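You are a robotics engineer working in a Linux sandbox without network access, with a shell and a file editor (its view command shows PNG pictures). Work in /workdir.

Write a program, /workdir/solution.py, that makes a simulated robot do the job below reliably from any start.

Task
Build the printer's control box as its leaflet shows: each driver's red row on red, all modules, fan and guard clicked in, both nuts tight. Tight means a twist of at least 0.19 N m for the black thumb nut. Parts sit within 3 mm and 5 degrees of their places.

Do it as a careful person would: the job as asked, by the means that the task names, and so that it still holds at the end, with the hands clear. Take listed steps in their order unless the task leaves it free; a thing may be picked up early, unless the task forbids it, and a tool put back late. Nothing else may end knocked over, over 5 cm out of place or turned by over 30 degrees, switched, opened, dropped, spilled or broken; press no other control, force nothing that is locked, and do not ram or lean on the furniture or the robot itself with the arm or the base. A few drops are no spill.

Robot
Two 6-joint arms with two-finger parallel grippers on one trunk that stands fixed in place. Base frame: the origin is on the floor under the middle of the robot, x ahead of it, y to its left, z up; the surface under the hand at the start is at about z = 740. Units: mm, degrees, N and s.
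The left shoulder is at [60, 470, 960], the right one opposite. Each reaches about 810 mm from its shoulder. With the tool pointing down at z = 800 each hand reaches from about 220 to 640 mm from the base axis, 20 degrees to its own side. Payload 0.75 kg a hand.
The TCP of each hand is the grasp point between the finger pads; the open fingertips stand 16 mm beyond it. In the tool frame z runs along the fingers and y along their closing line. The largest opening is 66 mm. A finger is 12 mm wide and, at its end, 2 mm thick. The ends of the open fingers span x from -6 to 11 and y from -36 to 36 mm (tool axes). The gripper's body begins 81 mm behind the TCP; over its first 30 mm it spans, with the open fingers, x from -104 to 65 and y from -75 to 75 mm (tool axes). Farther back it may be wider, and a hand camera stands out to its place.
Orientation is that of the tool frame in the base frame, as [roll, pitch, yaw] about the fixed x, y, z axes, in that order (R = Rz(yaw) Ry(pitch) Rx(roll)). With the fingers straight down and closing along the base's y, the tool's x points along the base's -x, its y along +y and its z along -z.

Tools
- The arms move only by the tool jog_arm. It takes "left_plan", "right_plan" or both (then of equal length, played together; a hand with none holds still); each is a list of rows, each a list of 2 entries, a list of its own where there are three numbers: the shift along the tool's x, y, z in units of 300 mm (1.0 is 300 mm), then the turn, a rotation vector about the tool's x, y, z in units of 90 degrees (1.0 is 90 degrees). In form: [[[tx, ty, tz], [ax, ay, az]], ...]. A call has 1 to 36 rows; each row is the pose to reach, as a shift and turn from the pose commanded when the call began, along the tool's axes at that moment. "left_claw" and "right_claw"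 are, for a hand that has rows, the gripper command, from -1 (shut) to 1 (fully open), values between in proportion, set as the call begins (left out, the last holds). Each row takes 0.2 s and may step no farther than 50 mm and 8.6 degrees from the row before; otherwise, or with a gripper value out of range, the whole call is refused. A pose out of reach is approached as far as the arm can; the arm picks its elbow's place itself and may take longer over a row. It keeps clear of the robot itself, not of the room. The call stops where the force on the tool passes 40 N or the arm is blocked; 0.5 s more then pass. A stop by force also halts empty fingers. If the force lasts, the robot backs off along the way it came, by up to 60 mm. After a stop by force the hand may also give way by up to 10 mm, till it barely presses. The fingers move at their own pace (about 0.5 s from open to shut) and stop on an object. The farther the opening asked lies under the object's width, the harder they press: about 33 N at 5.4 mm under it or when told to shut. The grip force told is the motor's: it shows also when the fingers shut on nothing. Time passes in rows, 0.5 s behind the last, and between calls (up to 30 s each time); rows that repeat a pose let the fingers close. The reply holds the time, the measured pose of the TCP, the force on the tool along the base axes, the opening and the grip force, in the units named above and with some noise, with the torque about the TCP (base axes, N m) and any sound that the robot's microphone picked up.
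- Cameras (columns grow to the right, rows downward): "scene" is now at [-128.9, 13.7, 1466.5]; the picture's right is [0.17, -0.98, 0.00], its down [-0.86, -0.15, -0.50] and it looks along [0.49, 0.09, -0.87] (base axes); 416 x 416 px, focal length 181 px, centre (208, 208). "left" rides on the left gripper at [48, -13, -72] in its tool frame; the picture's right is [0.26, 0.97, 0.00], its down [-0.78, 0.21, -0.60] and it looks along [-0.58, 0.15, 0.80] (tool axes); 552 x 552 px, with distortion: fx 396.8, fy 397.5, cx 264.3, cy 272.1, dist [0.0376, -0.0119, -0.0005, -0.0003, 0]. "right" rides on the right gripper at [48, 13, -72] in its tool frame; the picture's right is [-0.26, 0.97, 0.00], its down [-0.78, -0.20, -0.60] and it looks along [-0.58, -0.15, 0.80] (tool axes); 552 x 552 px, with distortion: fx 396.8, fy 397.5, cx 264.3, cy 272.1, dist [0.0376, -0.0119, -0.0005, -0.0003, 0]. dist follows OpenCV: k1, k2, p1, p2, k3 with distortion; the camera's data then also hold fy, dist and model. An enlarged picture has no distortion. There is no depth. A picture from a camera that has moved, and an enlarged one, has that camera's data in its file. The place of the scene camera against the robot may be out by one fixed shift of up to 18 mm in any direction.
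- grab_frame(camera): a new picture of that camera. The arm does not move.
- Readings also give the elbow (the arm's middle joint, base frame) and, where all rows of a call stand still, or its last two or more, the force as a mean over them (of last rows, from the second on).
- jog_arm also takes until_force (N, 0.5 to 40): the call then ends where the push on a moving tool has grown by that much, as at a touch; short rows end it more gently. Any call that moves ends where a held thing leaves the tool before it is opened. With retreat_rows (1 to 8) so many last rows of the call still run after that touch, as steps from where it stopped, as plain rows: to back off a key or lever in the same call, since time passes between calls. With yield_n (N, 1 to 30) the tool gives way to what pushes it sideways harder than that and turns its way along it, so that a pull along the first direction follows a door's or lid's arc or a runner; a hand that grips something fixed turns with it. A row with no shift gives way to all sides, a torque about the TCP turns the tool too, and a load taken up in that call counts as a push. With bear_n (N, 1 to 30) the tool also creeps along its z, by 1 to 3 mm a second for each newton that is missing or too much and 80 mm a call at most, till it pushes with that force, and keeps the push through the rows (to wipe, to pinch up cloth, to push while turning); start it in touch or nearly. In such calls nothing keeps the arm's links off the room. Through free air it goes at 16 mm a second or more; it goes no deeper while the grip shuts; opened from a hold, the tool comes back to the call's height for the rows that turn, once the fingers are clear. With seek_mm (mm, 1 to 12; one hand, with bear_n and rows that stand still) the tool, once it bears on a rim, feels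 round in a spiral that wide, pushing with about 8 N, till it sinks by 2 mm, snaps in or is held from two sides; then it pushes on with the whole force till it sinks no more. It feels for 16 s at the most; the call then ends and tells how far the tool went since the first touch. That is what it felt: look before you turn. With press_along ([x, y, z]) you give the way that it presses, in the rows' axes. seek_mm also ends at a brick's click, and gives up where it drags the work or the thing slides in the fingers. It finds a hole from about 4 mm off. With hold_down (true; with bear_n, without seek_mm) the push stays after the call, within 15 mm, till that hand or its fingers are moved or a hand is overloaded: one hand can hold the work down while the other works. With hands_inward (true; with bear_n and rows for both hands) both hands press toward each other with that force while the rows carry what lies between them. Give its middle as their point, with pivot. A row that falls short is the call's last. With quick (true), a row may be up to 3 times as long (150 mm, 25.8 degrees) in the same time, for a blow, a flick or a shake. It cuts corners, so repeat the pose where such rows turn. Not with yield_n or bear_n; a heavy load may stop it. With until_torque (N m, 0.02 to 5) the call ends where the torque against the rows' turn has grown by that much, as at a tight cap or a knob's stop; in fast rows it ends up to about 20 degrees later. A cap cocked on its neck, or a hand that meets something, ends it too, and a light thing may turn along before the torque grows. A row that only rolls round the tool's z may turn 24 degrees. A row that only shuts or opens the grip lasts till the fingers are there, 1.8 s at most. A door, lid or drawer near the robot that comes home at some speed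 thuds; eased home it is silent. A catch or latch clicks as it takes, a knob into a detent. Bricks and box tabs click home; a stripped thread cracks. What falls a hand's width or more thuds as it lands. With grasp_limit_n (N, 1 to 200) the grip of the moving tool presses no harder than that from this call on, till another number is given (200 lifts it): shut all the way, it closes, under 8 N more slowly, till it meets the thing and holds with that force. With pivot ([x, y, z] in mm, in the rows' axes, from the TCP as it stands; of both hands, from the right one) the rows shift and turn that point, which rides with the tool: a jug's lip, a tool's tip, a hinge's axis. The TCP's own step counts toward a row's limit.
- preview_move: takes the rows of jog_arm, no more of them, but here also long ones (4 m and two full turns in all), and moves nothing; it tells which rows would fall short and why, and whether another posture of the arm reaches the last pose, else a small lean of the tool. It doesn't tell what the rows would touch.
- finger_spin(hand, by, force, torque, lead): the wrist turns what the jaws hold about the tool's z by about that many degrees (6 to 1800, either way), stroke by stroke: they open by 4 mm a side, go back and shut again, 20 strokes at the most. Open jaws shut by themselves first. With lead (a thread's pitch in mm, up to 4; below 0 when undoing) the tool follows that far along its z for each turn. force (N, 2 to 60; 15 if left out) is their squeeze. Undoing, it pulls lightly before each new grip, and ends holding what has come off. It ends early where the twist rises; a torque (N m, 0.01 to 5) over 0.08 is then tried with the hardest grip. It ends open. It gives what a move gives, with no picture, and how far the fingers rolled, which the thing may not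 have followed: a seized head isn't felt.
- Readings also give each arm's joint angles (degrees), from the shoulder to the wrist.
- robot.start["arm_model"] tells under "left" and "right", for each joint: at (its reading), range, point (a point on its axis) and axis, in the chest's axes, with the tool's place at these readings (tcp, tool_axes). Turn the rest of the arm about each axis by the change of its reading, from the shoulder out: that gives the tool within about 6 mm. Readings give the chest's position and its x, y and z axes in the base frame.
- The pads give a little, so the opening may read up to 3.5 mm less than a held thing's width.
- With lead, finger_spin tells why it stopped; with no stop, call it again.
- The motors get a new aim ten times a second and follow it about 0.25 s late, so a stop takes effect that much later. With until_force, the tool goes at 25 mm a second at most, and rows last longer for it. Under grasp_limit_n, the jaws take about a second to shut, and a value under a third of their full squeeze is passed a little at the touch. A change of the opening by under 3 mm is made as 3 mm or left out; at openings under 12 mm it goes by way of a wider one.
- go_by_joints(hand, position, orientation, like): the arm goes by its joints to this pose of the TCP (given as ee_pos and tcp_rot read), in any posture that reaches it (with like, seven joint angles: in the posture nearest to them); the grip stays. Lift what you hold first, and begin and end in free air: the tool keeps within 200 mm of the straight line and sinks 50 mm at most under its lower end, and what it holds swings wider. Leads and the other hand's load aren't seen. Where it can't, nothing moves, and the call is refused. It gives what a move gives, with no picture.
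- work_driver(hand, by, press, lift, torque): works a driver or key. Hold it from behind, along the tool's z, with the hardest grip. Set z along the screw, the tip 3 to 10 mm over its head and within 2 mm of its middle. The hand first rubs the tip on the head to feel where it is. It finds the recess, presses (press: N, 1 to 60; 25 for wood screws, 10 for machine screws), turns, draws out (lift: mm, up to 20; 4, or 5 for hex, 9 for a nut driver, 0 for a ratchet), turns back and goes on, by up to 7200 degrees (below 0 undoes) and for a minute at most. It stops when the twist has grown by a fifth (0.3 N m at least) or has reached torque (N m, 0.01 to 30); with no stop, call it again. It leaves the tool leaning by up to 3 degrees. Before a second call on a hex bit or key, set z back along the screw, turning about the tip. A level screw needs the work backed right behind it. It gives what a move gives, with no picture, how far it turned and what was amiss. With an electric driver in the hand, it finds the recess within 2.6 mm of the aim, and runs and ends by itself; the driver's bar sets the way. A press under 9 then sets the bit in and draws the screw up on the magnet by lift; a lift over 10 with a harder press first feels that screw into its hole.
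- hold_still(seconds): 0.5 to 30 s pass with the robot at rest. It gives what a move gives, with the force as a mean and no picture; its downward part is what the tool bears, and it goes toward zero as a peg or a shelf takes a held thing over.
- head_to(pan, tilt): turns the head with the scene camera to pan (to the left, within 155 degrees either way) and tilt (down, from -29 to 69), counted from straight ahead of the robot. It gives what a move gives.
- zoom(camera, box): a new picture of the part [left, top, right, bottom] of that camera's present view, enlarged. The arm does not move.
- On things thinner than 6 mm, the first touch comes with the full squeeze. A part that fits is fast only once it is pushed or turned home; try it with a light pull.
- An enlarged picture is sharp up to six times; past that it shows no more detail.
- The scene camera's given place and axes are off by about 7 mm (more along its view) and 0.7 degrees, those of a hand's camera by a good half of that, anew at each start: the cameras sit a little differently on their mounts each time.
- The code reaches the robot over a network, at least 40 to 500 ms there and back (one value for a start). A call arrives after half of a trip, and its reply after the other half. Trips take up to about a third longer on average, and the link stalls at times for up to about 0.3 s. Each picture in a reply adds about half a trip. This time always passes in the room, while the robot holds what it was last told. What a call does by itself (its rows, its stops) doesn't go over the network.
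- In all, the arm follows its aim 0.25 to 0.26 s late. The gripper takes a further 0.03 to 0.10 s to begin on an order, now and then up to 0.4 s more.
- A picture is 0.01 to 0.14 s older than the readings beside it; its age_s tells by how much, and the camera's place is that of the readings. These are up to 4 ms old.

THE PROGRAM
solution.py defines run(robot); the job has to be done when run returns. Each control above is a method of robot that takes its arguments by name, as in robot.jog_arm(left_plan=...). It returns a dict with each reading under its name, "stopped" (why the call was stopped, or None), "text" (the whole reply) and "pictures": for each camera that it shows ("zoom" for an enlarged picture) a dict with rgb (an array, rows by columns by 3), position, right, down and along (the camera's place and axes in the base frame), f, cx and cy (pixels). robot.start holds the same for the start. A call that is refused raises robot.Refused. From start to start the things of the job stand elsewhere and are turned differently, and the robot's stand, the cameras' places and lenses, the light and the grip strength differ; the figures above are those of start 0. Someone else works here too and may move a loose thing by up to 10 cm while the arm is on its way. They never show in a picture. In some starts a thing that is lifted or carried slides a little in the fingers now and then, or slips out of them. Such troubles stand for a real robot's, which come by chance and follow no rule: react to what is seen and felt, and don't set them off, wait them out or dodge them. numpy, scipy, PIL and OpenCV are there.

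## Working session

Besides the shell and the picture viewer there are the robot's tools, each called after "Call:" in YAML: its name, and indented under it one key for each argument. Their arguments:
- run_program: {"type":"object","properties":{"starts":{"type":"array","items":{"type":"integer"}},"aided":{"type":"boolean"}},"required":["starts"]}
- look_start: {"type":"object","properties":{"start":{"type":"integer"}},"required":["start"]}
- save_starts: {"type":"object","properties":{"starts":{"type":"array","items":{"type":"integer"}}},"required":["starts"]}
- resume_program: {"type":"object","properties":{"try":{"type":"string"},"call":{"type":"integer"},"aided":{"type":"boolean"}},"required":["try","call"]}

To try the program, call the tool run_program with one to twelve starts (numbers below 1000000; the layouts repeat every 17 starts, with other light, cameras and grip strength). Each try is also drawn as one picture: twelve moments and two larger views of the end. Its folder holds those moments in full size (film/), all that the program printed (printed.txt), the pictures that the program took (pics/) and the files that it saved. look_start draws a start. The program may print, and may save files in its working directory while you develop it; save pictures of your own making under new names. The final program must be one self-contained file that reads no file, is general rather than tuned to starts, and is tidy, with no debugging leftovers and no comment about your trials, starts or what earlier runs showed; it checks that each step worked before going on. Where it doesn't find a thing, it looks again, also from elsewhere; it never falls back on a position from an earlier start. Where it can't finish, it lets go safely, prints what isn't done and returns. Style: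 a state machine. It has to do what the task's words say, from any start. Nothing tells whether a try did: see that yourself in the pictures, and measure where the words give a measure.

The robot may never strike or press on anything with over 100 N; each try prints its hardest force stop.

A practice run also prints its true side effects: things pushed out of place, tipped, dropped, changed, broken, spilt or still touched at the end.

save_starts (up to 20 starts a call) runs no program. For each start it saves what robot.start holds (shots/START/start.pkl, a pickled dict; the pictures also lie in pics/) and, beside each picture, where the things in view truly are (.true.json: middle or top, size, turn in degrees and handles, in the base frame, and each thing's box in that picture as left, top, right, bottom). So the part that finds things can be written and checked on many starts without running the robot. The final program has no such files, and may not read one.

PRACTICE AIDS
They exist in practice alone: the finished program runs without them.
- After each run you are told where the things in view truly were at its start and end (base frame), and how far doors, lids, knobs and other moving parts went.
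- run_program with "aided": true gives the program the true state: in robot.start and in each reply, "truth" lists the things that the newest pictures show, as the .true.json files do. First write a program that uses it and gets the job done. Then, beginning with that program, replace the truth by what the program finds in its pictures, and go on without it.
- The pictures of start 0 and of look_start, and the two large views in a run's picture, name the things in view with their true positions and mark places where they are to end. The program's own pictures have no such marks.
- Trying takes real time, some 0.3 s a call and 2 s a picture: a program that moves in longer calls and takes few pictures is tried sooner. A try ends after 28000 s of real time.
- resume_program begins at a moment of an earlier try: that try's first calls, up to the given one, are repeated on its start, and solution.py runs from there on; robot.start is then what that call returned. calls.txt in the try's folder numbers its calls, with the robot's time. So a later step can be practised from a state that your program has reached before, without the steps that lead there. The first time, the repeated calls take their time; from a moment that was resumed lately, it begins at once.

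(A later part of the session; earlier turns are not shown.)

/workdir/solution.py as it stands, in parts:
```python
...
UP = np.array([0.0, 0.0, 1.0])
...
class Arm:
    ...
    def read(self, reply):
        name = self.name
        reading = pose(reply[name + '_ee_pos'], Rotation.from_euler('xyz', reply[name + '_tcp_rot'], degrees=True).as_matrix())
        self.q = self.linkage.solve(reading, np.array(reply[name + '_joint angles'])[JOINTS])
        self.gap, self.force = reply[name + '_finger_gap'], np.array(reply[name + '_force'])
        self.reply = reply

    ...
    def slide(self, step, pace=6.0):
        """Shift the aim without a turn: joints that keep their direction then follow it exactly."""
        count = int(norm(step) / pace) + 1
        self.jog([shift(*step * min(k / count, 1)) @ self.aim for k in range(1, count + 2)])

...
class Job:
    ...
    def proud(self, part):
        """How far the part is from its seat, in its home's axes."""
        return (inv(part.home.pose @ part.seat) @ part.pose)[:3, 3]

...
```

```bash
cd /workdir && cat src/f_arm.py
```

```text
# ---------------------------------------------------------------- the arms

JOINTS = [0, 1, 3, 4, 5, 6]
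REACH, HAND_LENGTH = 600.0, 200.0
TIP = np.array([TIP_X, 0.0, TIP_Z])
# How far the joints' zeros, the arm's foot and the fingers may lie from where they are read.
DOUBTS = np.r_[1.5, 1, 1, 3, 3, 3, 6, 6, 2, 0.3, 0.3, 2, 1, 2, 0.3, 0.3, 0.3]
# The joints' springs, in N m for a degree.
SPRINGS = np.array([2.0, 6.0, 10.0, 0.8, 1.8, 0.5])


class Trouble(Exception):
    """Something went other than planned."""


def tool_axes(yaw, tilt=0.0):
    """The tool pointing down, leaning by tilt toward the compass direction yaw."""
    return rot((0, 0, yaw)) @ rot((0, -tilt, 0)) @ np.diag([-1.0, 1.0, -1.0])


class Linkage:
    """The joints of one arm, as their readings place the tool."""

    def __init__(self, model, chest):
        self.points = np.array(model['point'])[JOINTS] + chest
        self.axes = unit(np.array(model['axis'])[JOINTS])
        self.zero = np.array(model['at'])[JOINTS]
        self.low, self.high = np.array(model['range'])[JOINTS].T
        self.tool = pose(model['tcp'] + chest, Rotation.from_matrix(np.transpose(model['tool_axes'])).as_matrix())

    def chain(self, q):
        """The tool's pose, and a point on each joint's axis with the axis."""
        T, points, axes = np.eye(4), [], []
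        for point, axis, R in zip(self.points, self.axes, rot(self.axes * (q - self.zero)[:, None])):
            points.append(T[:3, :3] @ point + T[:3, 3])
            axes.append(T[:3, :3] @ axis)
            T = T @ pose(point - R @ point, R)
        return T @ self.tool, np.array(points), np.array(axes)

    def place(self, q):
        return self.chain(q)[0]

    def rates(self, q):
        """The tool's pose, and its step for a degree of each joint."""
        T, points, axes = self.chain(q)
        return T, np.vstack([np.cross(axes, T[:3, 3] - points).T * np.pi / 180, axes.T])

    def solve(self, target, q):
        for _ in range(30):
            T, J = self.rates(q)
            miss = between(T, target)
            if norm(miss) < 0.005:
                break
            step = np.linalg.solve(J.T @ J + 1e-3 * np.eye(6), J.T @ miss)
            q = q + step * min(1.0, 25 / np.abs(step).max())
        return q


class Arm:
    """One arm with its camera.  Poses are those of the true tool, as far as the calibration knows it."""

    def __init__(self, robot, name):
        self.robot, self.name, self.side = robot, name, 1 if name == 'left' else -1
        self.linkage = Linkage(robot.start['arm_model'][name], np.array(robot.start['chest position']))
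        self.shoulder = self.linkage.points[1]
        self.errors, self.mount, self.clicks = np.zeros(len(DOUBTS)), MOUNTS[name], 0
        self.read(robot.start)
        self.aim = self.linkage.place(self.q)

    def read(self, reply):
        name = self.name
        reading = pose(reply[name + '_ee_pos'], Rotation.from_euler('xyz', reply[name + '_tcp_rot'], degrees=True).as_matrix())
        self.q = self.linkage.solve(reading, np.array(reply[name + '_joint angles'])[JOINTS])
        self.gap, self.force = reply[name + '_finger_gap'], np.array(reply[name + '_force'])
        self.reply = reply

    def ends(self, errors):
        """The corrections at the arm's foot and at its fingers."""
        return (nudged(pose(self.shoulder), np.r_[errors[6:11], 0]) @ pose(-self.shoulder), nudged(np.eye(4), errors[11:]))

    def true(self, q, errors):
        foot, fingers = self.ends(errors)
        return foot @ self.linkage.place(q + errors[:6]) @ fingers

    @property
    def tool(self):
        return self.true(self.q, self.errors)

    pose = tool

    def joints(self, target, near):
        foot, fingers = self.ends(self.errors)
        reading = inv(foot) @ target @ inv(fingers)
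        wrist = apply(reading, (0, 0, -HAND_LENGTH)) - self.shoulder
        reading[:3, 3] -= unit(wrist) * max(norm(wrist) - REACH - 3, 0)
        return self.linkage.solve(reading, near + self.errors[:6]) - self.errors[:6]

    def stretch(self, target):
        """The distance from the shoulder to the wrist, with the tool at the target."""
        foot, fingers = self.ends(self.errors)
        return norm(apply(inv(foot) @ target @ inv(fingers), (0, 0, -HAND_LENGTH)) - self.shoulder)

    def bearing(self, point):
        return np.degrees(np.arctan2(point[1] - self.shoulder[1], point[0] - self.shoulder[0]))

    def slack(self, q):
        """Gravity and friction keep each joint off its aim: the middle and half the width of that band."""
        T, points, axes = self.linkage.chain(q)
        elbow, hand = (np.array([points[2], apply(T, (0, 0, -160))]) - self.shoulder) @ np.cross(axes[1], UP)
        load = 0.0076 * elbow + 0.012 * hand
        low = np.array([-0.2, -0.35 - 0.3 * load, -0.75, -0.15, -0.25, -0.2])
        high = np.array([0.2, 0.3 - 0.075 * load, 0.15, 0.15, 0.25, 0.2])
        return (high + low) / 2, (high - low) / 2

    def lean(self):
        """Where each joint's aim lies in its band, from -1 to 1."""
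        middle, half = self.slack(self.q)
        return np.clip((self.linkage.solve(self.aim, self.q) - self.q - middle) / half, -1, 1)

    def anchor(self, lean):
        """Take the aim to lie at these places in the bands."""
        middle, half = self.slack(self.q)
        self.aim = self.linkage.place(self.q + middle + lean * half)

    def call(self, control, **options):
        """Use a control that leaves the aim unknown."""
        self.read(getattr(self.robot, control)(**options))
        self.anchor(0.0)
        return self.reply

    def jog(self, aims, claw=None):
        """Send the aims as rows."""
        path, last = [], self.aim
        for aim in aims:
            step = between(last, aim)
            count = int(max(norm(step[:3]) / 49, norm(step[3:]) / 8.4)) + 1
            path += [nudged(last, step * (k + 1) / count) for k in range(count)]
            last = aim
        options = {} if claw is None else {self.name + '_claw': float(np.clip(claw / 33 - 1, -1, 1))}
        for first in range(0, len(path), 36):
            steps = [inv(self.aim) @ aim for aim in path[first:first + 36]]
            rows = [[(step[:3, 3] / 300).tolist(), (rotvec(step) / 90).tolist()] for step in steps]
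            self.read(self.robot.jog_arm(**{self.name + '_plan': rows}, **options))
            self.aim = path[first + len(steps) - 1]
            self.clicks += self.reply['text'].count('click')
            if self.reply['stopped']:
                self.aim = self.linkage.place(self.q)
                raise Trouble(f'the {self.name} arm was {self.reply["stopped"]}')

    def claw(self, gap):
        self.jog([self.aim] * 2, gap)

    def move(self, *targets, pace=40.0, claw=None, free=True):
        """Go through the targets along straight lines, at about pace mm a row; free means that nothing is touched."""
        start, q, lean, aims = self.tool, self.q, self.lean(), []
        for target in targets:
            step, before = between(start, target), q
            count = int(1.3 * max(norm(step[:3]) / pace, norm(step[3:]) * 6 / pace)) + 2
            for share in np.arange(1, count + 1) / count:
                last, q = q, self.joints(nudged(start, step * share * share * (3 - 2 * share)), q)
                lean = np.clip(lean + (q - last) / 0.15, -1, 1)
                middle, half = self.slack(q)
                aims.append(self.linkage.place(q + middle + lean * half))
            aims.append(aims[-1])
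            start = target
        self.jog(aims, claw)
        if free:
            self.anchor(np.where((self.q - before) * lean > 0.7, lean, self.lean()))

    def slide(self, step, pace=6.0):
        """Shift the aim without a turn: joints that keep their direction then follow it exactly."""
        count = int(norm(step) / pace) + 1
        self.jog([shift(*step * min(k / count, 1)) @ self.aim for k in range(1, count + 2)])

    def slant(self, target, height):
        """A pose over the target, from which no joint has to turn back on the way down."""
        wrist = apply(target, (0, 0, -HAND_LENGTH)) - self.shoulder
        out, span = unit(wrist * (1, 1, 0)), norm(wrist)
        outside = min(0.36, 0.55 * np.sqrt(max(606 ** 2 - span ** 2, 0)) / span) if wrist[2] > 0.09 * span else -0.36
        return shift(*height * UP + min(height, 36) * (0.32 * self.side * np.cross(UP, out) + outside * out)) @ target

    def miss(self, target, point):
        return apply(target, point) - apply(self.tool, point)

    def hover(self, target):
        self.move(self.slant(target, 38), self.slant(target, 22), pace=20)

    def close_in(self, target, point, heights=(11, 5, 1.8, 0)):
        """Come down the slant till a point of the tool is where the target has it.  Gives the miss sideways."""
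        for height in heights:
            self.slide(self.miss(self.slant(target, height), point))
        return norm(self.miss(target, point)[:2])

    def bear(self, force, point):
        """Tighten the joints' springs so that a point of the tool, if held back, pushes down harder by this force."""
        T, J = self.linkage.rates(self.q)
        sink = J[2] + np.radians(np.cross(J[3:].T, T[:3, :3] @ point)[:, 2])
        step = between(self.aim, self.linkage.place(self.linkage.solve(self.aim, self.q) - force * np.degrees(sink) / 1000 / SPRINGS))
        self.jog([nudged(self.aim, step * share) for share in (0.5, 1, 1, 1)])

    def rest(self):
        """Take all strain out of the joints, so that the hand stays put when it lets go."""
        step = between(self.aim, self.linkage.place(self.q + self.slack(self.q)[0]))
        self.jog([nudged(self.aim, step * share) for share in (0.5, 1)])

    def shot(self):
        return self.robot.zoom(camera=self.name, box=[0, 0, 552, 552])['pictures']['zoom']

    def picture(self):
        reply = self.robot.zoom(camera=self.name, box=[0, 0, 552, 552])
        if self.name + '_ee_pos' in reply:
            self.read(reply)
        pic = Picture(reply['pictures']['zoom'], self.tool @ self.mount)
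        hide_fingers(pic, self.tool, self.gap)
        return pic

    def viewpoint(self, point, heading, tilt, distance):
        """The pose from which the camera has the point just ahead of the fingertips."""
        R = tool_axes(heading, tilt)
        sight = unit(np.array([TIP_X + 16, 0, TIP_Z]) - self.mount[:3, 3])
        return pose(point - R @ (self.mount[:3, 3] + distance * sight), R)


def calibrate(arms, sightings):
    """Fit the arms' errors and the things' places to the sightings: (arm, joints, thing, its pose in the tool frame)."""
    things = list(dict.fromkeys(thing for _, _, thing, _ in sightings))
    count = len(DOUBTS) * len(arms)

    def unpack(x):
        places = {thing: thing.pose @ flat(a, b, 0, yaw) for thing, (a, b, yaw) in zip(things, x[count:].reshape(-1, 3))}
        return dict(zip(arms, x[:count].reshape(len(arms), -1))), places

    def misfit(x):
        errors, places = unpack(x)
        misses = [between(places[thing], arm.true(q, errors[arm]) @ seen) / (0.5, 0.5, 0.5, 0.25, 0.25, 0.15)
                  for arm, q, thing, seen in sightings]
        return np.r_[np.ravel(misses), x / np.r_[np.tile(DOUBTS, len(arms)), np.tile((8, 8, 2), len(things))]]

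    start = np.r_[np.ravel([arm.errors for arm in arms]), np.zeros(3 * len(things))]
    errors, places = unpack(least_squares(misfit, start, loss='soft_l1', xtol=1e-3, max_nfev=10).x)
    for arm in arms:
        arm.errors = errors[arm]
    return places
```

```bash
cd /workdir && cat src/g_survey.py src/h_things.py src/i_job.py
```

```text
# ---------------------------------------------------------------- the table as the head camera sees it

NEAR, FAR, RIGHT, LEFT = 190.0, 730.0, -350.0, 480.0


def camera_pose(data):
    axes = np.column_stack([data['right'], data['down'], data['along']])
    return pose(data['position'], Rotation.from_matrix(axes).as_matrix())


def top_view(pics):
    """The pictures of one camera as a single one that looks straight down, with a pixel for each mm of table."""
    x, y, z = pics[0].at[:3, 3]
    size = 960
    data = {'f': z - TABLE, 'cx': LEFT + 60 - y, 'cy': FAR + 190 - x, 'rgb': np.zeros((size, size, 3), np.uint8)}
    at = pose((x, y, z), [[0, -1, 0], [-1, 0, 0], [0, 0, -1]])
    rows, columns = np.mgrid[:size, :size]
    ground = at[:3, 3] + data['f'] * Picture(data, at).rays(np.c_[columns.ravel(), rows.ravel()])
    total, count = np.zeros((size, size, 3), 'f4'), np.zeros((size, size, 1), 'f4')
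    for pic in pics:
        where = pic.project(np.eye(4), ground).reshape(size, size, 2).astype('f4')
        weight = np.maximum(np.minimum(where - 1, pic.size - 2 - where).min(2, keepdims=True), 0) ** 2
        total += weight * cv2.remap(pic.rgb, where, None, cv2.INTER_CUBIC)
        count += weight
    view = Picture(dict(data, rgb=(total / (count + 1e-6)).astype(np.uint8)), at)
    view.clear = (count[..., 0] > 0).astype(np.uint8)
    return view


def colour_match(pic, things):
    """How well the hue and the brightness of the first thing agree with the picture, from 0 to 1."""
    box = np.clip(pic.outline(*things[0]), 0, pic.size)
    pixels = np.stack(np.meshgrid(np.linspace(box[0], box[2], 30), np.linspace(box[1], box[3], 30)), 2).reshape(-1, 2)
    pixels = pixels[pic.shows(pixels)]
    _, colour, index = pic.trace(things, pixels)
    if (index == 0).sum() < 10:
        return 0.0
    seen = pic.rgb[pixels[:, 1].round().astype(int), pixels[:, 0].round().astype(int)]
    ratio = np.log(seen[index == 0].mean(0) + 20) - np.log(colour[index == 0].mean(0) + 20)
    return float(np.exp(-0.5 * (((ratio - ratio.mean()) ** 2).sum() / 0.3 ** 2 + (ratio.mean() + 0.25) ** 2 / 0.5 ** 2)))


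def search(view, shape, attitudes):
    """The best place for the shape in the top view, in any of the attitudes (poses over the origin), and its merit."""
    level = (500, 500, 0.1, 0.1, 0.1, 30)
    found = []
    for x in np.linspace(NEAR, FAR, 5)[1::2]:
        for y in np.linspace(RIGHT, LEFT, 7)[1::2]:
            for attitude in attitudes:
                found.append(slide_match(view, [(shape, shift(x, y) @ attitude)], level, 140, detail=40))
    best, tried = (None, 0.0), []
    for T, _ in sorted(found, key=lambda entry: -entry[1]):
        if len(tried) >= 6 or any(norm(between(T, other) / (15, 15, 1, 20, 20, 20)) < 1 for other in tried):
            continue
        tried.append(T)
        T, _ = slide_match(view, [(shape, T)], level, 15, np.arange(-9, 10, 3))
        T, share, _ = edge_fit([view], [(shape, T)], (T, (10, 10, 0.1, 0.1, 0.1, 10)), (4, 2))
        _, likeness = slide_match(view, [(shape, T)], level, 1)
        merit = (share * max(likeness, 0) * colour_match(view, [(shape, T)])) ** (1 / 3)
        if merit > best[1]:
            best = (T, merit)
    return best


# ---------------------------------------------------------------- the things on the table

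FACING = range(-135, -44, 15)


class Thing:
    """A rigid thing.  Its base is the thing or the arm that carries it, or None on the table."""

    def __init__(self, name, shape, yaws=FACING, stand=0.0):
        self.name, self.shape, self.yaws, self.stand = name, shape, yaws, stand
        self.base, self.local = None, None

    def put(self, base, local):
        self.base, self.local = base, local
        return self

    @property
    def pose(self):
        return self.local if self.base is None else self.base.pose @ self.local

    @property
    def root(self):
        return self.base.root if isinstance(self.base, Thing) else self

    def found_at(self, T):
        """Move the whole stack that this thing belongs to."""
        self.root.local = T @ inv(self.pose) @ self.root.local

    def levelled(self):
        """The pose, if the lowest thing of its stack stands squarely on the table."""
        T = self.root.pose
        return flat(T[0, 3], T[1, 3], TABLE + self.root.stand, yaw_of(T)) @ inv(T) @ self.pose


class Part(Thing):
    """A thing to be fitted."""

    def hold_by(self, floor, top, width, headings, centre=(0, 0)):
        """The fingers take it between floor and top, leaning toward one of the headings."""
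        self.floor, self.top, self.width, self.headings, self.centre = floor, top, width, headings, centre
        self.opening = min(width + 14, 66)
        return self

    def belongs(self, home, seat, entry, turns=(0,)):
        """It ends at seat on home, which it first meets when it is entry mm higher."""
        self.home, self.seat, self.entry, self.turns = home, shift(*seat), entry, turns
        return self

    def grip(self, heading, tilt):
        """The tool's pose in the part's frame."""
        R, half = tool_axes(heading, tilt), (self.top - self.floor) / 2
        beyond = (half - 5 * np.sin(np.radians(abs(tilt)))) / np.cos(np.radians(tilt))
        return pose((*self.centre, self.floor + half) + R @ (beyond * UP - TIP), R)


def raised(T, height):
    return shift(z=height) @ T


# ---------------------------------------------------------------- the job

CRUISE, SITE_X = TABLE + 110.0, 290.0
SQUARE, ROUND = range(0, 360, 90), range(0, 360, 15)


class Job:

    def __init__(self, robot):
        self.robot = robot
        self.left, self.right = self.arms = [Arm(robot, 'left'), Arm(robot, 'right')]
        self.plate, self.holder = Thing('base plate', plate_shape()), Thing('module holder', holder_shape())
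        self.strip, self.rest = Thing('sleeve strip', strip_shape(), range(0, 180, 15)), Thing('board rest', rest_shape())
        self.board = Part('main board', board_shape()).put(self.rest, shift(z=REST_TOP + BOARD_THICKNESS))
        self.board.hold_by(9, 22, 15.9, (0, 180), CAPACITOR).belongs(self.plate, (0, 0, BOARD_TOP), STUD_TOP - BOARD_TOP + BOARD_THICKNESS)
        self.modules = [Part(m.name, m.shape).put(self.holder, shift(*m.in_holder))
                        .hold_by(m.floor, m.shape.corners()[..., 2].max(), m.width, (0, 180))
                        .belongs(self.board, m.on_board, min(m.socket[2] - 1, 7)) for m in MODULES]
        self.sleeves = [Part(f'{name} sleeve', sleeve_shape()).put(self.strip, shift(26 * side, 0, STRIP_TOP))
                        .hold_by(20, SLEEVE_LENGTH, 13.5, ROUND)
                        .belongs(self.plate, (STUD_X * side, 0, BOARD_TOP), STUD_TOP - BOARD_TOP, ROUND)
                        for name, side in (('left', -1), ('right', 1))]
        self.hood = Part('hood', hood_shape()).hold_by(HOOD_ROOF + 1, COLLAR_TOP, 45.4, SQUARE)
        self.hood.belongs(self.plate, (0, 0, PLATE_TOP), STUD_TOP - PLATE_TOP - HOOD_ROOF + 2)
        self.nuts = [Part(f'{name} nut', nut_shape(), [0]).hold_by(3, NUT_HEIGHT, 25.4, ROUND)
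                     .belongs(self.plate, (STUD_X * side, 0, PLATE_TOP + HOOD_ROOF), STUD_TOP - PLATE_TOP - HOOD_ROOF, ROUND)
                     for name, side in (('left', -1), ('right', 1))]
        self.fan = Part('fan', fan_shape(), range(-135, -45, 15)).hold_by(10, FAN_HEIGHT, 40, SQUARE)
        self.fan.belongs(self.hood, (0, 0, HOOD_ROOF), COLLAR_TOP - HOOD_ROOF)
        self.guard = Part('fan guard', guard_shape(), range(-135, -45, 15)).hold_by(1.5, GUARD_HEIGHT, 45, SQUARE)
        self.guard.belongs(self.fan, (0, 0, FAN_HEIGHT - 7), 7)
        self.things = [self.hood, self.holder, self.plate, self.rest, self.board, self.strip, self.fan, self.guard,
                       *self.nuts, *self.modules, *self.sleeves]

    # ---- what is where

    def whole(self, thing, without=None):
        """The shape of a thing with all that it carries."""
        shape = Shape().add(thing.shape)
        for other in self.things:
            if other.base is thing and other is not without:
                shape.add(self.whole(other, without), other.local[:3, 3])
        return shape

    def scenery(self, without=None):
        """The shape and pose of each stack, leaving out one thing with all that it carries."""
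        return [(self.whole(thing, without), thing.pose) for thing in self.things
                if thing.root is thing and thing is not without and thing.local is not None]

    def look(self, arm, thing, doubt, pic=None):
        """Measure a thing that lies within doubt mm of where it is thought to be.  Gives the share of its edges found."""
        spread = (doubt, doubt, 1.5, 0.5, 0.5, max(1, doubt / 4))
        T, share = locate(pic or arm.picture(), [(self.whole(thing), thing.levelled())] + self.scenery(thing), doubt, spread)
        if share > 0.35:
            thing.found_at(T)
        return share

    def look_in_hand(self, arm, part, pic=None):
        pic = (pic or arm.picture()).within(arm.tool)
        others = [(shape, inv(arm.tool) @ T) for shape, T in self.scenery(part)]
        T, share = locate(pic, [(part.shape, part.local)] + others, 2, (1.5, 0.5, 0.8, 0.7, 2, 1))
        return T, share

    def overview(self):
        data = self.robot.grab_frame(camera='scene')['pictures']['scene']
        whole = Picture(data, camera_pose(data))
        pics = []
        for x in (370, 640):
            for y in (370, 150, -50, -250):
                (u, v), = whole.project(np.eye(4), [(x, y, TABLE + 15)])
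                half = 0.2 * whole.f
                box = [int(u - half), int(v - half), int(u + half), int(v + half)]
                data = self.robot.zoom(camera='scene', box=box)['pictures']['zoom']
                pics.append(Picture(data, camera_pose(data)))
        return top_view(pics)

    def survey(self):
        for arm in self.arms:
            arm.call('go_by_joints', hand=arm.name, position=[220, 520 * arm.side, 1080], orientation=[180, 0, 180])
        self.robot.head_to(pan=0, tilt=48)
        view = self.overview()
        for thing in (self.hood, self.holder, self.plate, self.board, self.strip, self.fan, self.guard, *self.nuts):
            thing.root.local = shift(z=TABLE)
            shape = self.whole(thing)
            T, merit = search(view, shape, [spin(yaw) @ thing.pose for yaw in thing.yaws])
            thing.found_at(T)
            for corners in shape.corners():
                view.hide(T, corners, 1)

    def calibrate(self):
        sightings = []
        rough = {thing: thing.pose for thing in (self.board, self.holder, self.plate)}
        for arm, own in ((self.left, self.board), (self.right, self.holder)):
            shots = []
            for gap in (43, 23, 66):
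                arm.claw(gap)
                shots.append((arm.shot(), arm.gap))
            arm.mount, share = fit_mount(shots, MOUNTS[arm.name])
            views = ((own, 0, 0, 300), (own, -50, 0, 260), (own, 50, 10, 260), (own, 0, 30, 240), (own, -25, -10, 210),
                     (own, 70, 0, 220), (own, -70, 15, 280), (own, 25, 20, 200),
                     (self.plate, 0, 25, 300), (self.plate, 35, 10, 260), (self.plate, -35, 15, 240))
            for k, (thing, turn, tilt, distance) in enumerate(views):
                point = thing.pose[:3, 3]
                arm.move(arm.viewpoint(point, arm.bearing(point) + turn, tilt, distance))
                doubt = 45 if sum(s[0] is arm for s in sightings) < 3 or k == 8 else 10
                T, share = locate(arm.picture(), [(self.whole(thing), thing.pose)], doubt, (30, 30, 30, 4, 4, 4))
                if share > 0.35:
                    sightings.append((arm, arm.q, thing, inv(arm.tool) @ T))
                if k in (0, 2, 7, 10):
                    for seen, T in calibrate(self.arms, sightings).items():
                        seen.found_at(T)
            self.park(arm)
        drift = np.mean([thing.pose[:3, 3] - T[:3, 3] for thing, T in rough.items()], axis=0)
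        for thing in (self.hood, self.strip, self.fan, self.guard, *self.nuts):
            thing.found_at(shift(*drift[:2]) @ thing.pose)

    # ---- moving about

    def travel(self, arm, *targets, claw=None):
        """Go to the first target at a height that clears everything, and on through the others."""
        hang = max([part.floor + 10 for part in self.things if part.base is arm] + [0])
        ends = [raised(T, max(CRUISE + hang - apply(T, TIP)[2], 0)) for T in (arm.tool, targets[0])]
        arm.move(*ends, *targets, claw=claw)

    def park(self, arm):
        self.travel(arm, pose((220, 520 * arm.side, 1080), tool_axes(0)))

    def strain(self, arm, tool, hand, scenery):
        """How awkward a pose of the tool is, for the arm's reach and for the room round the hand."""
        stretch, turn = arm.stretch(tool), abs(wrap(yaw_of(tool @ pose(turn=tool_axes(0))) - arm.bearing(tool[:3, 3])))
        if stretch > REACH or turn > 125:
            return np.inf
        points = apply(tool, hand)
        room = points[:, 2] - TABLE
        for shape, T in scenery:
            if norm(T[:3, 3] - tool[:3, 3]) < 300:
                room = np.minimum(room, shape.distance(apply(inv(T), points)))
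        needed = 1 + 0.05 * np.linalg.norm(hand - TIP, axis=1)
        tight = (needed / np.maximum(room, 0.01)).max()
        return np.inf if tight > 2 else 0.25 * max(stretch - 560, 0) + 0.03 * turn + 10 * tight ** 2

    def plan(self, part, goal, arms):
        """The best arm, grip and turn with which to take the part and set it down at the goal."""
        best = (np.inf, None, None, None)
        scenery = self.scenery(part)
        for arm in arms:
            hand = hand_points(arm.mount, part.opening)
            for tilt in range(0, 55, 3):
                if 0.3 * tilt > best[0]:
                    break
                there = {}
                for heading in part.headings:
                    grip = part.grip(heading, tilt)
                    here = self.strain(arm, part.pose @ grip, hand, scenery) + 0.3 * tilt
                    for turn in part.turns if here < best[0] else ():
                        key = (heading + turn) % 360
                        if key not in there:
                            there[key] = self.strain(arm, goal @ spin(turn) @ grip, hand, scenery)
                        if here + there[key] < best[0]:
                            best = (here + there[key], arm, grip, turn)
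        return best[1:]

    def pick(self, arm, part, grip):
        sight = part if part.base in (None, self.rest) else part.base
        depth = part.top - part.floor

        def target(height=0):
            return raised(part.pose @ grip, height)

        self.travel(arm, arm.slant(target(depth), 70), claw=part.opening)
        self.look(arm, sight, 15)
        arm.hover(target(depth - 8))
        self.look(arm, sight, 3)
        for height, side in ((depth + 3, 9), (depth / 2, 4), (0, 0)):
            arm.slide(arm.miss(raised(arm.slant(target(), side), height - side), TIP))
        arm.claw(0)
        held = inv(arm.tool) @ part.pose
        part.put(arm, shift(y=-apply(held, (*part.centre, part.floor))[1]) @ held)
        self.look_in_hand(arm, part)
        arm.move(raised(arm.tool, 25), pace=8)
        part.local = self.look_in_hand(arm, part)[0]

    def offer(self, arm, part, turn, again=False):
        """Bring the part to just over where it first meets its home."""
        def target():
            return raised(part.home.pose @ part.seat @ spin(turn), part.entry + 1.5) @ inv(part.local)
        if not again:
            self.travel(arm, arm.slant(target(), 70))
            pic = arm.picture()
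            self.look(arm, part.home, 10, pic) if part not in (self.board, self.hood) else 0
            self.look_in_hand(arm, part, pic)
        arm.hover(target())
        pic = arm.picture()
        self.look(arm, part.home, 2, pic) if part not in (self.board, self.hood) else 0
        part.local = self.look_in_hand(arm, part, pic)[0]
        point = apply(part.local, (0, 0, -part.entry)) if part in self.modules else part.local[:3, 3]
        for within in (0.6, 0.7, 0.8, 1.0):
            if arm.close_in(target(), point) < within:
                break
            arm.move(raised(arm.tool, 20), pace=10)
            arm.hover(target())

    def proud(self, part):
        """How far the part is from its seat, in its home's axes."""
        return (inv(part.home.pose @ part.seat) @ part.pose)[:3, 3]

    def let_go(self, arm, part):
        arm.rest()
        arm.claw(part.opening)
        arm.move(raised(arm.tool, 45), pace=12)

    def route(self):
        """The poses through which the plate can be pulled to where both hands reach all of it."""
        start = self.plate.levelled()
        rim = lattice((-102, -74, 3), (102, 74, 3), 12)
        others = self.scenery(self.plate)

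        def room(T):
            return min(shape.distance(apply(inv(there) @ T, rim)).min() for shape, there in others)

        def cost(path):
            steps = [nudged(a, between(a, b) * share) for a, b in zip([start] + path, path) for share in (0.2, 0.4, 0.6, 0.8, 1)]
            return path[1][1, 3] + 0.3 * abs(path[0][1, 3] - start[1, 3]) + 2 * sum(max(18 - room(T), 0) ** 2 for T in steps)

        return min(([flat(SITE_X, start[1, 3] + swerve, TABLE, -90), flat(SITE_X, y, TABLE, -90)]
                    for swerve in (-60, -30, 0, 30, 60) for y in range(20, 121, 20)), key=cost)
```

```bash
cd /workdir && cat hooks.py x9.py L vs.py
```

```text
# ======== development hooks (not part of the final program)
import pickle,io,os,sys,time
np.set_printoptions(precision=2,suppress=True,linewidth=200)
SHOTS=[]; CALLS=[0]; TRUTH=[]; JOB=[None]; FOCUS=[]
_LOG=open('log.txt','w',buffering=1)
def log(*a): print(*a,file=_LOG)
class Counting:
    def __init__(s,r): s.__dict__['r']=r
    def __getattr__(s,k):
        v=getattr(s.r,k)
        if k in('start','Refused') or not callable(v): return v
        def f(**a):
            CALLS[0]+=1; r=v(**a)
            extra=[l for l in r['text'].split('\n') if not l.startswith(('time_s','left_','right_','chest','head pan','left joints','right joints','stops so far'))]
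            if k!='zoom' and extra: log('   <%d %s>'%(CALLS[0],k),' | '.join(extra)[:400])
            if 'truth' in r: TRUTH[:]=r['truth']
            return r
        return f
def draw(pic,things,im=None,col=(0,255,255)):
    if im is None: im=pic.rgb.copy(); im[pic.clear==0,2]|=48
    try:
        P=visible_edges(pic,things,4)[0]
        for u in pic.project(things[0][1],P): im[int(round(u[1])),int(round(u[0]))]=col
    except Exception as e: pass
    return im
def keep(im,text=''):
    im=np.ascontiguousarray(im); cv2.putText(im,'%d c%d %s'%(len(SHOTS),CALLS[0],text),(3,14),0,.5,(255,255,0),1)
    cv2.imwrite('v%03d.jpg'%len(SHOTS),im[...,::-1],[1,93]); SHOTS.append(1); return len(SHOTS)-1
_locate=locate
def locate(pic,things,doubt,spread,*a,**k):
    t0=time.time(); T,s=_locate(pic,things,doubt,spread,*a,**k); t0=time.time()-t0
    n=keep(draw(pic,[(things[0][0],T)]+list(things[1:])),'%.2f'%s)
    log('   v%d c%d %s doubt %g share %.2f moved'%(n,CALLS[0],sys._getframe(1).f_code.co_name,doubt,s),between(things[0][1],T),'%.1fs'%t0)
    return T,s
def _wrap(name):
    f=getattr(Arm,name)
    def g(s,*a,**k):
        try: return f(s,*a,**k)
        finally:
            held=[t for t in JOB[0].things if t.base is s] if JOB[0] else []
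            x=''
            if name=='move': x='err %s'%between(a[-1],s.tool)
            elif name=='close_in': FOCUS[:]=a; x='miss %s askew %s'%(s.miss(*a),between(a[0],s.tool)[3:])
            elif a: x=str(a[0])
            if name in('slide','bear','rest','claw') and FOCUS and norm(s.miss(*FOCUS)[:2])<9: x+=' off %s'%(-s.miss(*FOCUS))
            if held and norm(JOB[0].proud(held[0]))<80: x+=' proud %s'%JOB[0].proud(held[0])
            log(' c%d %s %s %s F%s gap %.1f/%.0f'%(CALLS[0],s.name[0],name,x,np.round(s.force,0),s.gap,s.reply[s.name+'_grip_force']))
    setattr(Arm,name,g)
for _n in ('move','slide','close_in','bear','rest','claw'): _wrap(_n)
_GL={}
def _globals():
    if not _GL:
        for k,m in enumerate(MODULES): _GL['m%d'%k]=m
        _GL['DRIVER']=DRIVER
        for k,v in list(globals().items()):
            if isinstance(v,type) and v.__module__==__name__: _GL['c'+k]=v
    return _GL
def save_state(job,name):
    class P(pickle.Pickler):
        def persistent_id(s,o):
            if isinstance(o,Counting): return 'robot'
            for k,v in _globals().items():
                if o is v: return k
    with open('state_%d.pkl'%CALLS[0],'wb') as f: P(f).dump((job,CALLS[0]))
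    log('== state',name,'at call',CALLS[0])
def load_state(path,robot):
    class U(pickle.Unpickler):
        def persistent_load(s,k): return robot if k=='robot' else _globals()[k]
    job,CALLS[0]=U(open(path,'rb')).load(); JOB[0]=job; return job
def run(robot):
    job=load_state('/workdir/runs/020_start4/state_70.pkl',Counting(robot))
    for a in job.arms: a.clicks=0
    B=job.board
    arm,grip,turn=job.plan(B,job.plate.pose@B.seat,[job.left])
    job.travel(arm,raised(job.plate.pose@B.seat@grip,100),claw=66); job.look(arm,job.plate,5)
    job.pick(arm,B,grip); job.offer(arm,B,turn)
    for k in range(3):
        arm.slide(-5*UP)
        if job.proud(B)[2]<51.3: break
        arm.move(raised(arm.tool,15),pace=10); job.offer(arm,B,turn,True)
    else: return
    arm.slide(-job.proud(B)[2]*UP,5)
    arm.slide(-2*UP)
    held=B.local; B.put(job.plate,B.seat); B.found_at(arm.tool@held)
    path=job.route(); log([(T[:3,3]) for T in path])
    link=inv(job.plate.levelled())@arm.tool
    arm.move(*[T@link for T in path],pace=10,free=False)
    B.found_at(arm.tool@held)
    job.let_go(arm,B); job.look(arm,B,8); job.park(arm)
    save_state(job,'pulled')
    for M in job.modules[:2]:
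        arm,grip,turn=job.plan(M,M.home.pose@M.seat,[job.right]); log(M.name,'tilt',180-tilt_of(grip))
        job.pick(arm,M,grip); job.offer(arm,M,turn); save_state(job,'offered')
        for k in range(3): arm.slide(-3*UP)
        while arm.force[2]<26 and not arm.clicks: arm.bear(5,M.local[:3,3])
        arm.clicks=0
        M.put(M.home,M.seat); job.let_go(arm,M); pic=arm.picture(); job.look(arm,B,2,pic)
        locate(pic,[(M.shape,M.pose)]+job.scenery(M),2,(.3,.3,3,1,1,1))
        save_state(job,'done')
#!/bin/bash
# show the log of the last (or given) run, squeezed
d=$(ls -d runs/${1:-}* | tail -1); sed 's/  */ /g; s/\[ /[/g; s/ \]/]/g; s/\.\([] ]\)/\1/g' $d/log.txt
import sys,glob,cv2,numpy as np
run=sorted(glob.glob('/workdir/runs/%s*'%sys.argv[1]))[-1] if sys.argv[1]!='-' else sorted(glob.glob('/workdir/runs/*'))[-1]
cols,size=int(sys.argv[2]),int(sys.argv[3]); idx=[]
for a in sys.argv[4:]:
    idx+=list(range(int(a.split('-')[0]),int(a.split('-')[1])+1)) if '-' in a else [int(a)]
ims=[cv2.resize(cv2.imread('%s/v%03d.jpg'%(run,i)),(size,size),interpolation=cv2.INTER_AREA if size<552 else cv2.INTER_CUBIC) for i in idx if glob.glob('%s/v%03d.jpg'%(run,i))]
while len(ims)%cols: ims.append(ims[0]*0)
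cv2.imwrite('/workdir/pics/m.png',np.vstack([np.hstack(ims[i:i+cols]) for i in range(0,len(ims),cols)]))
```

```bash
cd /workdir && ls runs | tail -30; ls runs/026_start4 runs/026_start4/film; ./L | tail -60; ls pics
```

```text
006_start7
006_start8
007_start10
007_start11
007_start12
007_start13
007_start14
007_start15
007_start16
007_start9
008_start4
009_start4
009_start5
010_start4
011_start4
012_start4
013_start4
014_start4
015_start4
016_start4
017_start4
018_start4
019_start4
020_start4
021_start4
022_start4
023_start4
024_start4
025_start4
026_start4
runs/026_start4:
calls.txt
film
film.png
log.txt
pics
printed.txt
solution.py
v000.jpg
v001.jpg
v002.jpg
v003.jpg
v004.jpg
v005.jpg
v006.jpg
v007.jpg
v008.jpg
v009.jpg

runs/026_start4/film:
00_137s.png
01_146s.png
02_146s.png
03_157s.png
04_165s.png
05_175s.png
06_175s.png
07_185s.png
08_196s.png
09_206s.png
10_206s.png
11_217s.png
 c71 l move err [1.02 0 1.22 0.24 -0.6 0.22] F[-11 14 -0] gap 66.0/0
 v0 c72 look doubt 5 share 0.57 moved [-0.93 -0.35 0.59 0.11 0.01 0.02] 0.4s
 c73 l move err [1.52 0.84 0.27 0.03 -0.25 -0.41] F[1 -1 5] gap 29.9/0
 v1 c74 look doubt 15 share 0.79 moved [0.45 -0.36 -0.34 0.13 0.06 0.02] 0.3s
 c75 l move err [0.76 -2.15 1.02 -0.17 -0.03 -0.21] F[-8 6 4] gap 29.9/0
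 v2 c76 look doubt 3 share 0.69 moved [-0.52 -0.14 -0.19 0.14 0.11 0.05] 0.4s
 c77 l slide [0.92 -3.8 -11.83] F[-7 5 3] gap 29.9/0
 c78 l slide [0.5 -3.75 -10.05] F[-8 6 4] gap 29.9/0
 c79 l slide [0.11 -1.42 -6.16] F[-8 6 4] gap 29.9/0
 c80 l claw 0 F[-7 4 4] gap 15.0/33
 v3 c81 look_in_hand doubt 2 share 0.60 moved [-0.24 0.07 -0.12 -0.17 -0.03 -0.14] 0.3s
 c82 l move err [-0.01 0.42 -1.84 0.21 0.24 -0.09] F[-1 0 -11] gap 15.0/33
 v4 c83 look_in_hand doubt 2 share 0.60 moved [-0.23 0.07 -0.12 -0.16 -0.03 -0.14] 0.3s
 c84 l move err [0.52 2.43 0.74 -0.07 -0.17 0.34] F[-13 14 -4] gap 15.0/33
 v5 c85 look_in_hand doubt 2 share 0.57 moved [0.05 -0.02 0.01 0.01 0.01 0] 0.4s
 c86 l move err [0.3 0.25 -0.84 0.09 0.06 -0.21] proud [-0.9 9.86 75.61] F[3 -3 3] gap 15.0/33
 v6 c87 look_in_hand doubt 2 share 0.56 moved [0.06 -0.02 0.01 0.03 -0 -0.01] 0.3s
 c88 l slide [-5.08 -0.11 -10.09] proud [0.26 3.76 64.1] F[4 -4 2] gap 15.0/33
 c89 l slide [-1.55 0.64 -4.59] proud [-0.62 2.75 58.67] F[3 -4 3] gap 15.0/32
 c90 l slide [-2.01 -0.3 -2.37] proud [0.43 1.02 57.01] F[4 -3 3] gap 15.0/33
 c91 l slide [-0.98 0.62 -2.51] proud [-0.77 -0.48 53.38] F[4 -4 2] gap 15.0/33
 c91 l close_in miss [0.41 -0.71 1.12] askew [0.27 0.28 -0.38] proud [-0.77 -0.48 53.38] F[4 -4 2] gap 15.0/33
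 c92 l move err [0.46 -1.26 -0.94 0.02 -0.14 0.02] proud [0.37 0.13 72.55] F[0 1 -9] gap 15.0/33
 c93 l move err [-0.88 0.1 -0.43 0.1 0.16 0.2] proud [-0.96 8.62 75.95] F[3 -2 4] gap 15.0/33
 c94 l slide [-3.86 -0.21 -10.45] off [3.9 0.26 10.48] proud [-0.7 3.85 64.98] F[4 -2 4] gap 15.0/34
 c95 l slide [-1.71 -0.3 -5.48] off [2.93 -0.35 6.16] proud [0 2.94 60.66] F[3 -2 4] gap 15.0/33
 c96 l slide [-2.14 0.34 -4.36] off [0.15 0.36 0.74] proud [-0.48 0.11 55.24] F[2 -0 3] gap 15.0/33
 c97 l slide [-0.15 -0.36 -0.74] off [-0.05 0.36 0.44] proud [-0.46 -0.09 54.94] F[1 0 3] gap 15.0/33
 c97 l close_in miss [0.05 -0.36 -0.44] askew [0.16 0.16 0.03] proud [-0.46 -0.09 54.94] F[1 0 3] gap 15.0/33
 c98 l slide [-0 -0 -5] off [0.55 -0.32 -2.92] proud [0.17 0.56 51.58] F[2 -1 6] gap 15.0/34
 c99 l move err [-0.01 0.26 1.01 0.14 0.17 -0.01] proud [-0.16 0.45 67.47] F[1 -2 -8] gap 15.0/33
 c100 l move err [-0.3 -1.11 -1.52 -0.22 -0.11 0.19] proud [0.34 9.43 75.06] F[3 -2 3] gap 15.0/33
 v7 c101 look_in_hand doubt 2 share 0.58 moved [0.01 -0.01 0.01 0 0.01 -0.01] 0.4s
 c102 l slide [-4.56 1.13 -9.55] off [4.52 1.79 7.22] proud [-2.28 4.35 61.7] F[4 -5 3] gap 15.0/33
 c103 l slide [-2.33 -1.84 -2.2] off [2.03 -0.81 5.83] proud [0.52 2.07 60.32] F[5 -5 2] gap 15.0/33
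 c104 l slide [-1.24 0.78 -4.02] off [0.32 0.71 1.11] proud [-0.85 0.24 55.59] F[5 -4 2] gap 15.0/33
 c105 l slide [-0.31 -0.72 -1.09] off [-0.16 0.21 0.71] proud [-0.31 -0.2 55.19] F[1 -2 2] gap 15.0/33
 c105 l close_in miss [0.17 -0.22 -0.69] askew [0.08 0.17 0.04] proud [-0.31 -0.2 55.19] F[1 -2 2] gap 15.0/33
 c106 l slide [-0 -0 -5] off [0.16 -0.85 -1.22] proud [0.73 0.22 53.28] F[3 -2 4] gap 15.0/33
 c107 l move err [0.18 0.56 0.21 0.13 0.08 -0.11] proud [0.16 0.31 68.43] F[0 0 -10] gap 15.0/33
 c108 l move err [-1.22 0.38 -0.4 -0.1 -0 0] proud [-0.99 8.36 76.1] F[3 -2 2] gap 15.0/34
 v8 c109 look_in_hand doubt 2 share 0.57 moved [0 -0.01 0.02 0.02 -0 -0] 0.3s
 c110 l slide [-3.59 -0.26 -10.59] off [5.3 0.02 12.1] proud [-0.57 5.26 66.58] F[3 -3 2] gap 15.0/33
 c111 l slide [-3.1 -0.06 -7.08] off [1.8 -0.12 4.35] proud [-0.14 1.79 58.83] F[1 0 4] gap 15.0/33
 c112 l slide [-1.01 0.1 -2.53] off [1.17 -0.03 1.45] proud [-0.17 1.15 55.93] F[3 -2 4] gap 15.0/33
 c113 l slide [-1.17 0.03 -1.43] off [0.08 -0.54 -0.74] proud [0.43 0.1 53.74] F[3 -2 3] gap 15.0/33
 c113 l close_in miss [-0.07 0.54 0.76] askew [-0.15 0.02 -0.16] proud [0.43 0.1 53.74] F[3 -2 3] gap 15.0/33
 c114 l slide [-0 -0 -5] off [-0.17 -0.73 -2.74] proud [0.64 -0.12 51.76] F[4 -2 6] gap 15.0/33
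 c115 l move err [0.88 -0.34 -0.03 0.02 -0.01 -0.21] proud [1.02 0.8 66.74] F[2 1 -9] gap 15.0/33
 c116 l move err [-0.69 -0.11 0.23 0.01 0.22 -0.18] proud [-0.44 8.84 76.57] F[4 -2 3] gap 15.0/33
 v9 c117 look_in_hand doubt 2 share 0.58 moved [0.19 0 0.01 -0 0.23 -0.18] 0.4s
 c118 l slide [-4.04 0.13 -11.06] off [5.36 -0.26 11.49] proud [-0.48 5.35 65.98] F[3 -2 3] gap 15.0/33
 c119 l slide [-3.19 0.03 -6.48] off [2.56 -0 4.58] proud [-0.5 2.54 59.07] F[3 -2 3] gap 15.0/33
 c120 l slide [-1.78 -0.2 -2.77] off [0.01 -0.52 0.82] proud [0.23 0.04 55.31] F[4 -3 3] gap 15.0/34
 c121 l slide [-0.03 0.34 -0.81] off [-0.17 -0.47 0.56] proud [0.19 -0.14 55.05] F[-0 1 3] gap 15.0/34
 c121 l close_in miss [0.15 0.29 -0.55] askew [0.3 0.19 -0.17] proud [0.19 -0.14 55.05] F[-0 1 3] gap 15.0/34
m.png
m2.png
```

View /workdir/start0/pics/000_scene.png

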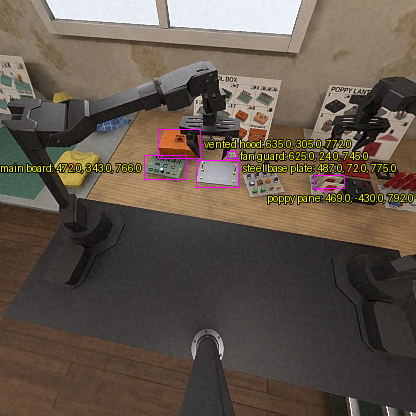

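```bash
cd /workdir && python vs.py - 3 400 0 1 2 3 6 9 && tail -30 runs/026_start4/printed.txt; cat runs/026_start4/calls.txt | tail -5
```

```text
117 211.8 s zoom
118 213.4 s jog_arm
119 214.6 s jog_arm
120 215.6 s jog_arm
121 216.6 s jog_arm
```

View /workdir/pics/m.png

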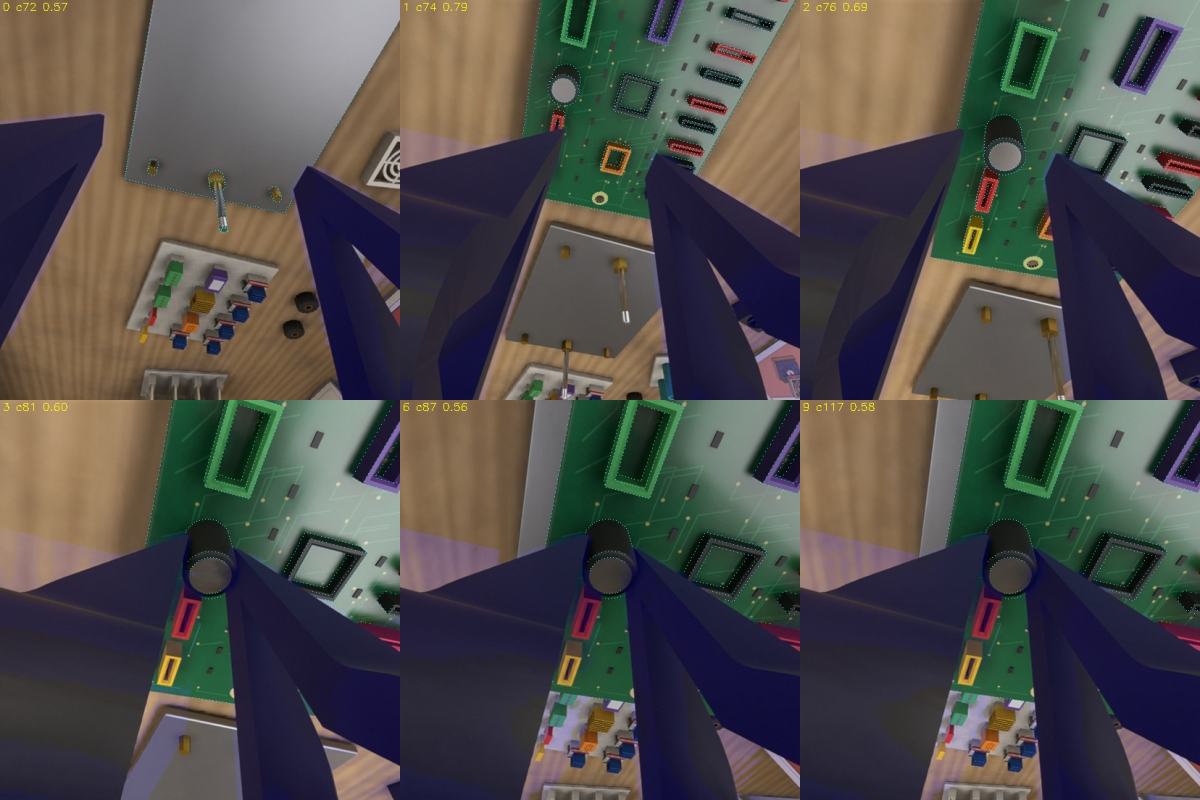

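```bash
cd /workdir && python - <<'E'
s=open('x9.py').read()
s=s.replace("""        arm.slide(-5*UP)
        if job.proud(B)[2]<51.3: break
""","""        arm.slide(-5*UP); arm.slide(-5*UP)
        if job.proud(B)[2]<49: break
""")
open('x9.py','w').write(s)
E
cat src/*.py hooks.py x9.py > solution.py
```

```text
(no output)
```

Call:
resume_program:
  try: "020_start4"
  call: 70

```text
start 4: the program ran to its end; ended at 236 s after 66 calls; force stops 0; side effects: cb board is still touched; picture: runs/027_start4/film.png
truly, at the start (base frame, mm): steel base plate middle [455.0, 71.0, 775.0], turned -95.0 degrees; main board middle [421.0, 303.0, 766.0], turned -89.0 degrees; vented hood middle [665.0, 334.0, 772.0], turned -72.0 degrees; motor driver middle [518.0, -133.0, 761.0], turned -100.0 degrees; motor driver middle [512.0, -172.0, 761.0], turned -100.0 degrees; motor driver middle [505.0, -212.0, 761.0], turned -100.0 degrees; motor driver middle [498.0, -251.0, 761.0], turned -100.0 degrees; motor driver middle [453.0, -243.0, 761.0], turned -100.0 degrees; radio module middle [473.0, -125.0, 757.0], turned -100.0 degrees; heat sink middle [466.0, -164.0, 758.0], turned -100.0 degrees; heater relay middle [459.0, -204.0, 759.0], turned -100.0 degrees; terminal block middle [428.0, -117.0, 759.0], turned -100.0 degrees; terminal block middle [421.0, -156.0, 759.0], turned -100.0 degrees; red blade fuse middle [414.0, -196.0, 760.0], turned -100.0 degrees; yellow blade fuse middle [407.0, -235.0, 760.0], turned -100.0 degrees; cooling fan middle [639.0, 115.0, 750.0], turned -114.0 degrees
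truly, at the end (base frame, mm): steel base plate middle [455.0, 71.0, 775.0], turned -95.0 degrees; main board middle [455.0, 70.0, 823.0], turned -96.0 degrees; vented hood middle [665.0, 334.0, 772.0], turned -72.0 degrees; motor driver middle [512.0, -172.0, 761.0], turned -100.0 degrees; motor driver middle [505.0, -212.0, 761.0], turned -100.0 degrees; motor driver middle [498.0, -251.0, 761.0], turned -100.0 degrees; motor driver middle [453.0, -243.0, 761.0], turned -100.0 degrees; radio module middle [473.0, -125.0, 757.0], turned -100.0 degrees; heat sink middle [466.0, -164.0, 758.0], turned -100.0 degrees; heater relay middle [459.0, -204.0, 759.0], turned -100.0 degrees; terminal block middle [428.0, -117.0, 759.0], turned -100.0 degrees; terminal block middle [421.0, -156.0, 759.0], turned -100.0 degrees; red blade fuse middle [414.0, -196.0, 760.0], turned -100.0 degrees; yellow blade fuse middle [407.0, -235.0, 760.0], turned -100.0 degrees; black thumb nut middle [596.0, -166.0, 747.0], turned 109.0 degrees; board rest middle [421.0, 302.0, 747.0], turned -89.0 degrees
```

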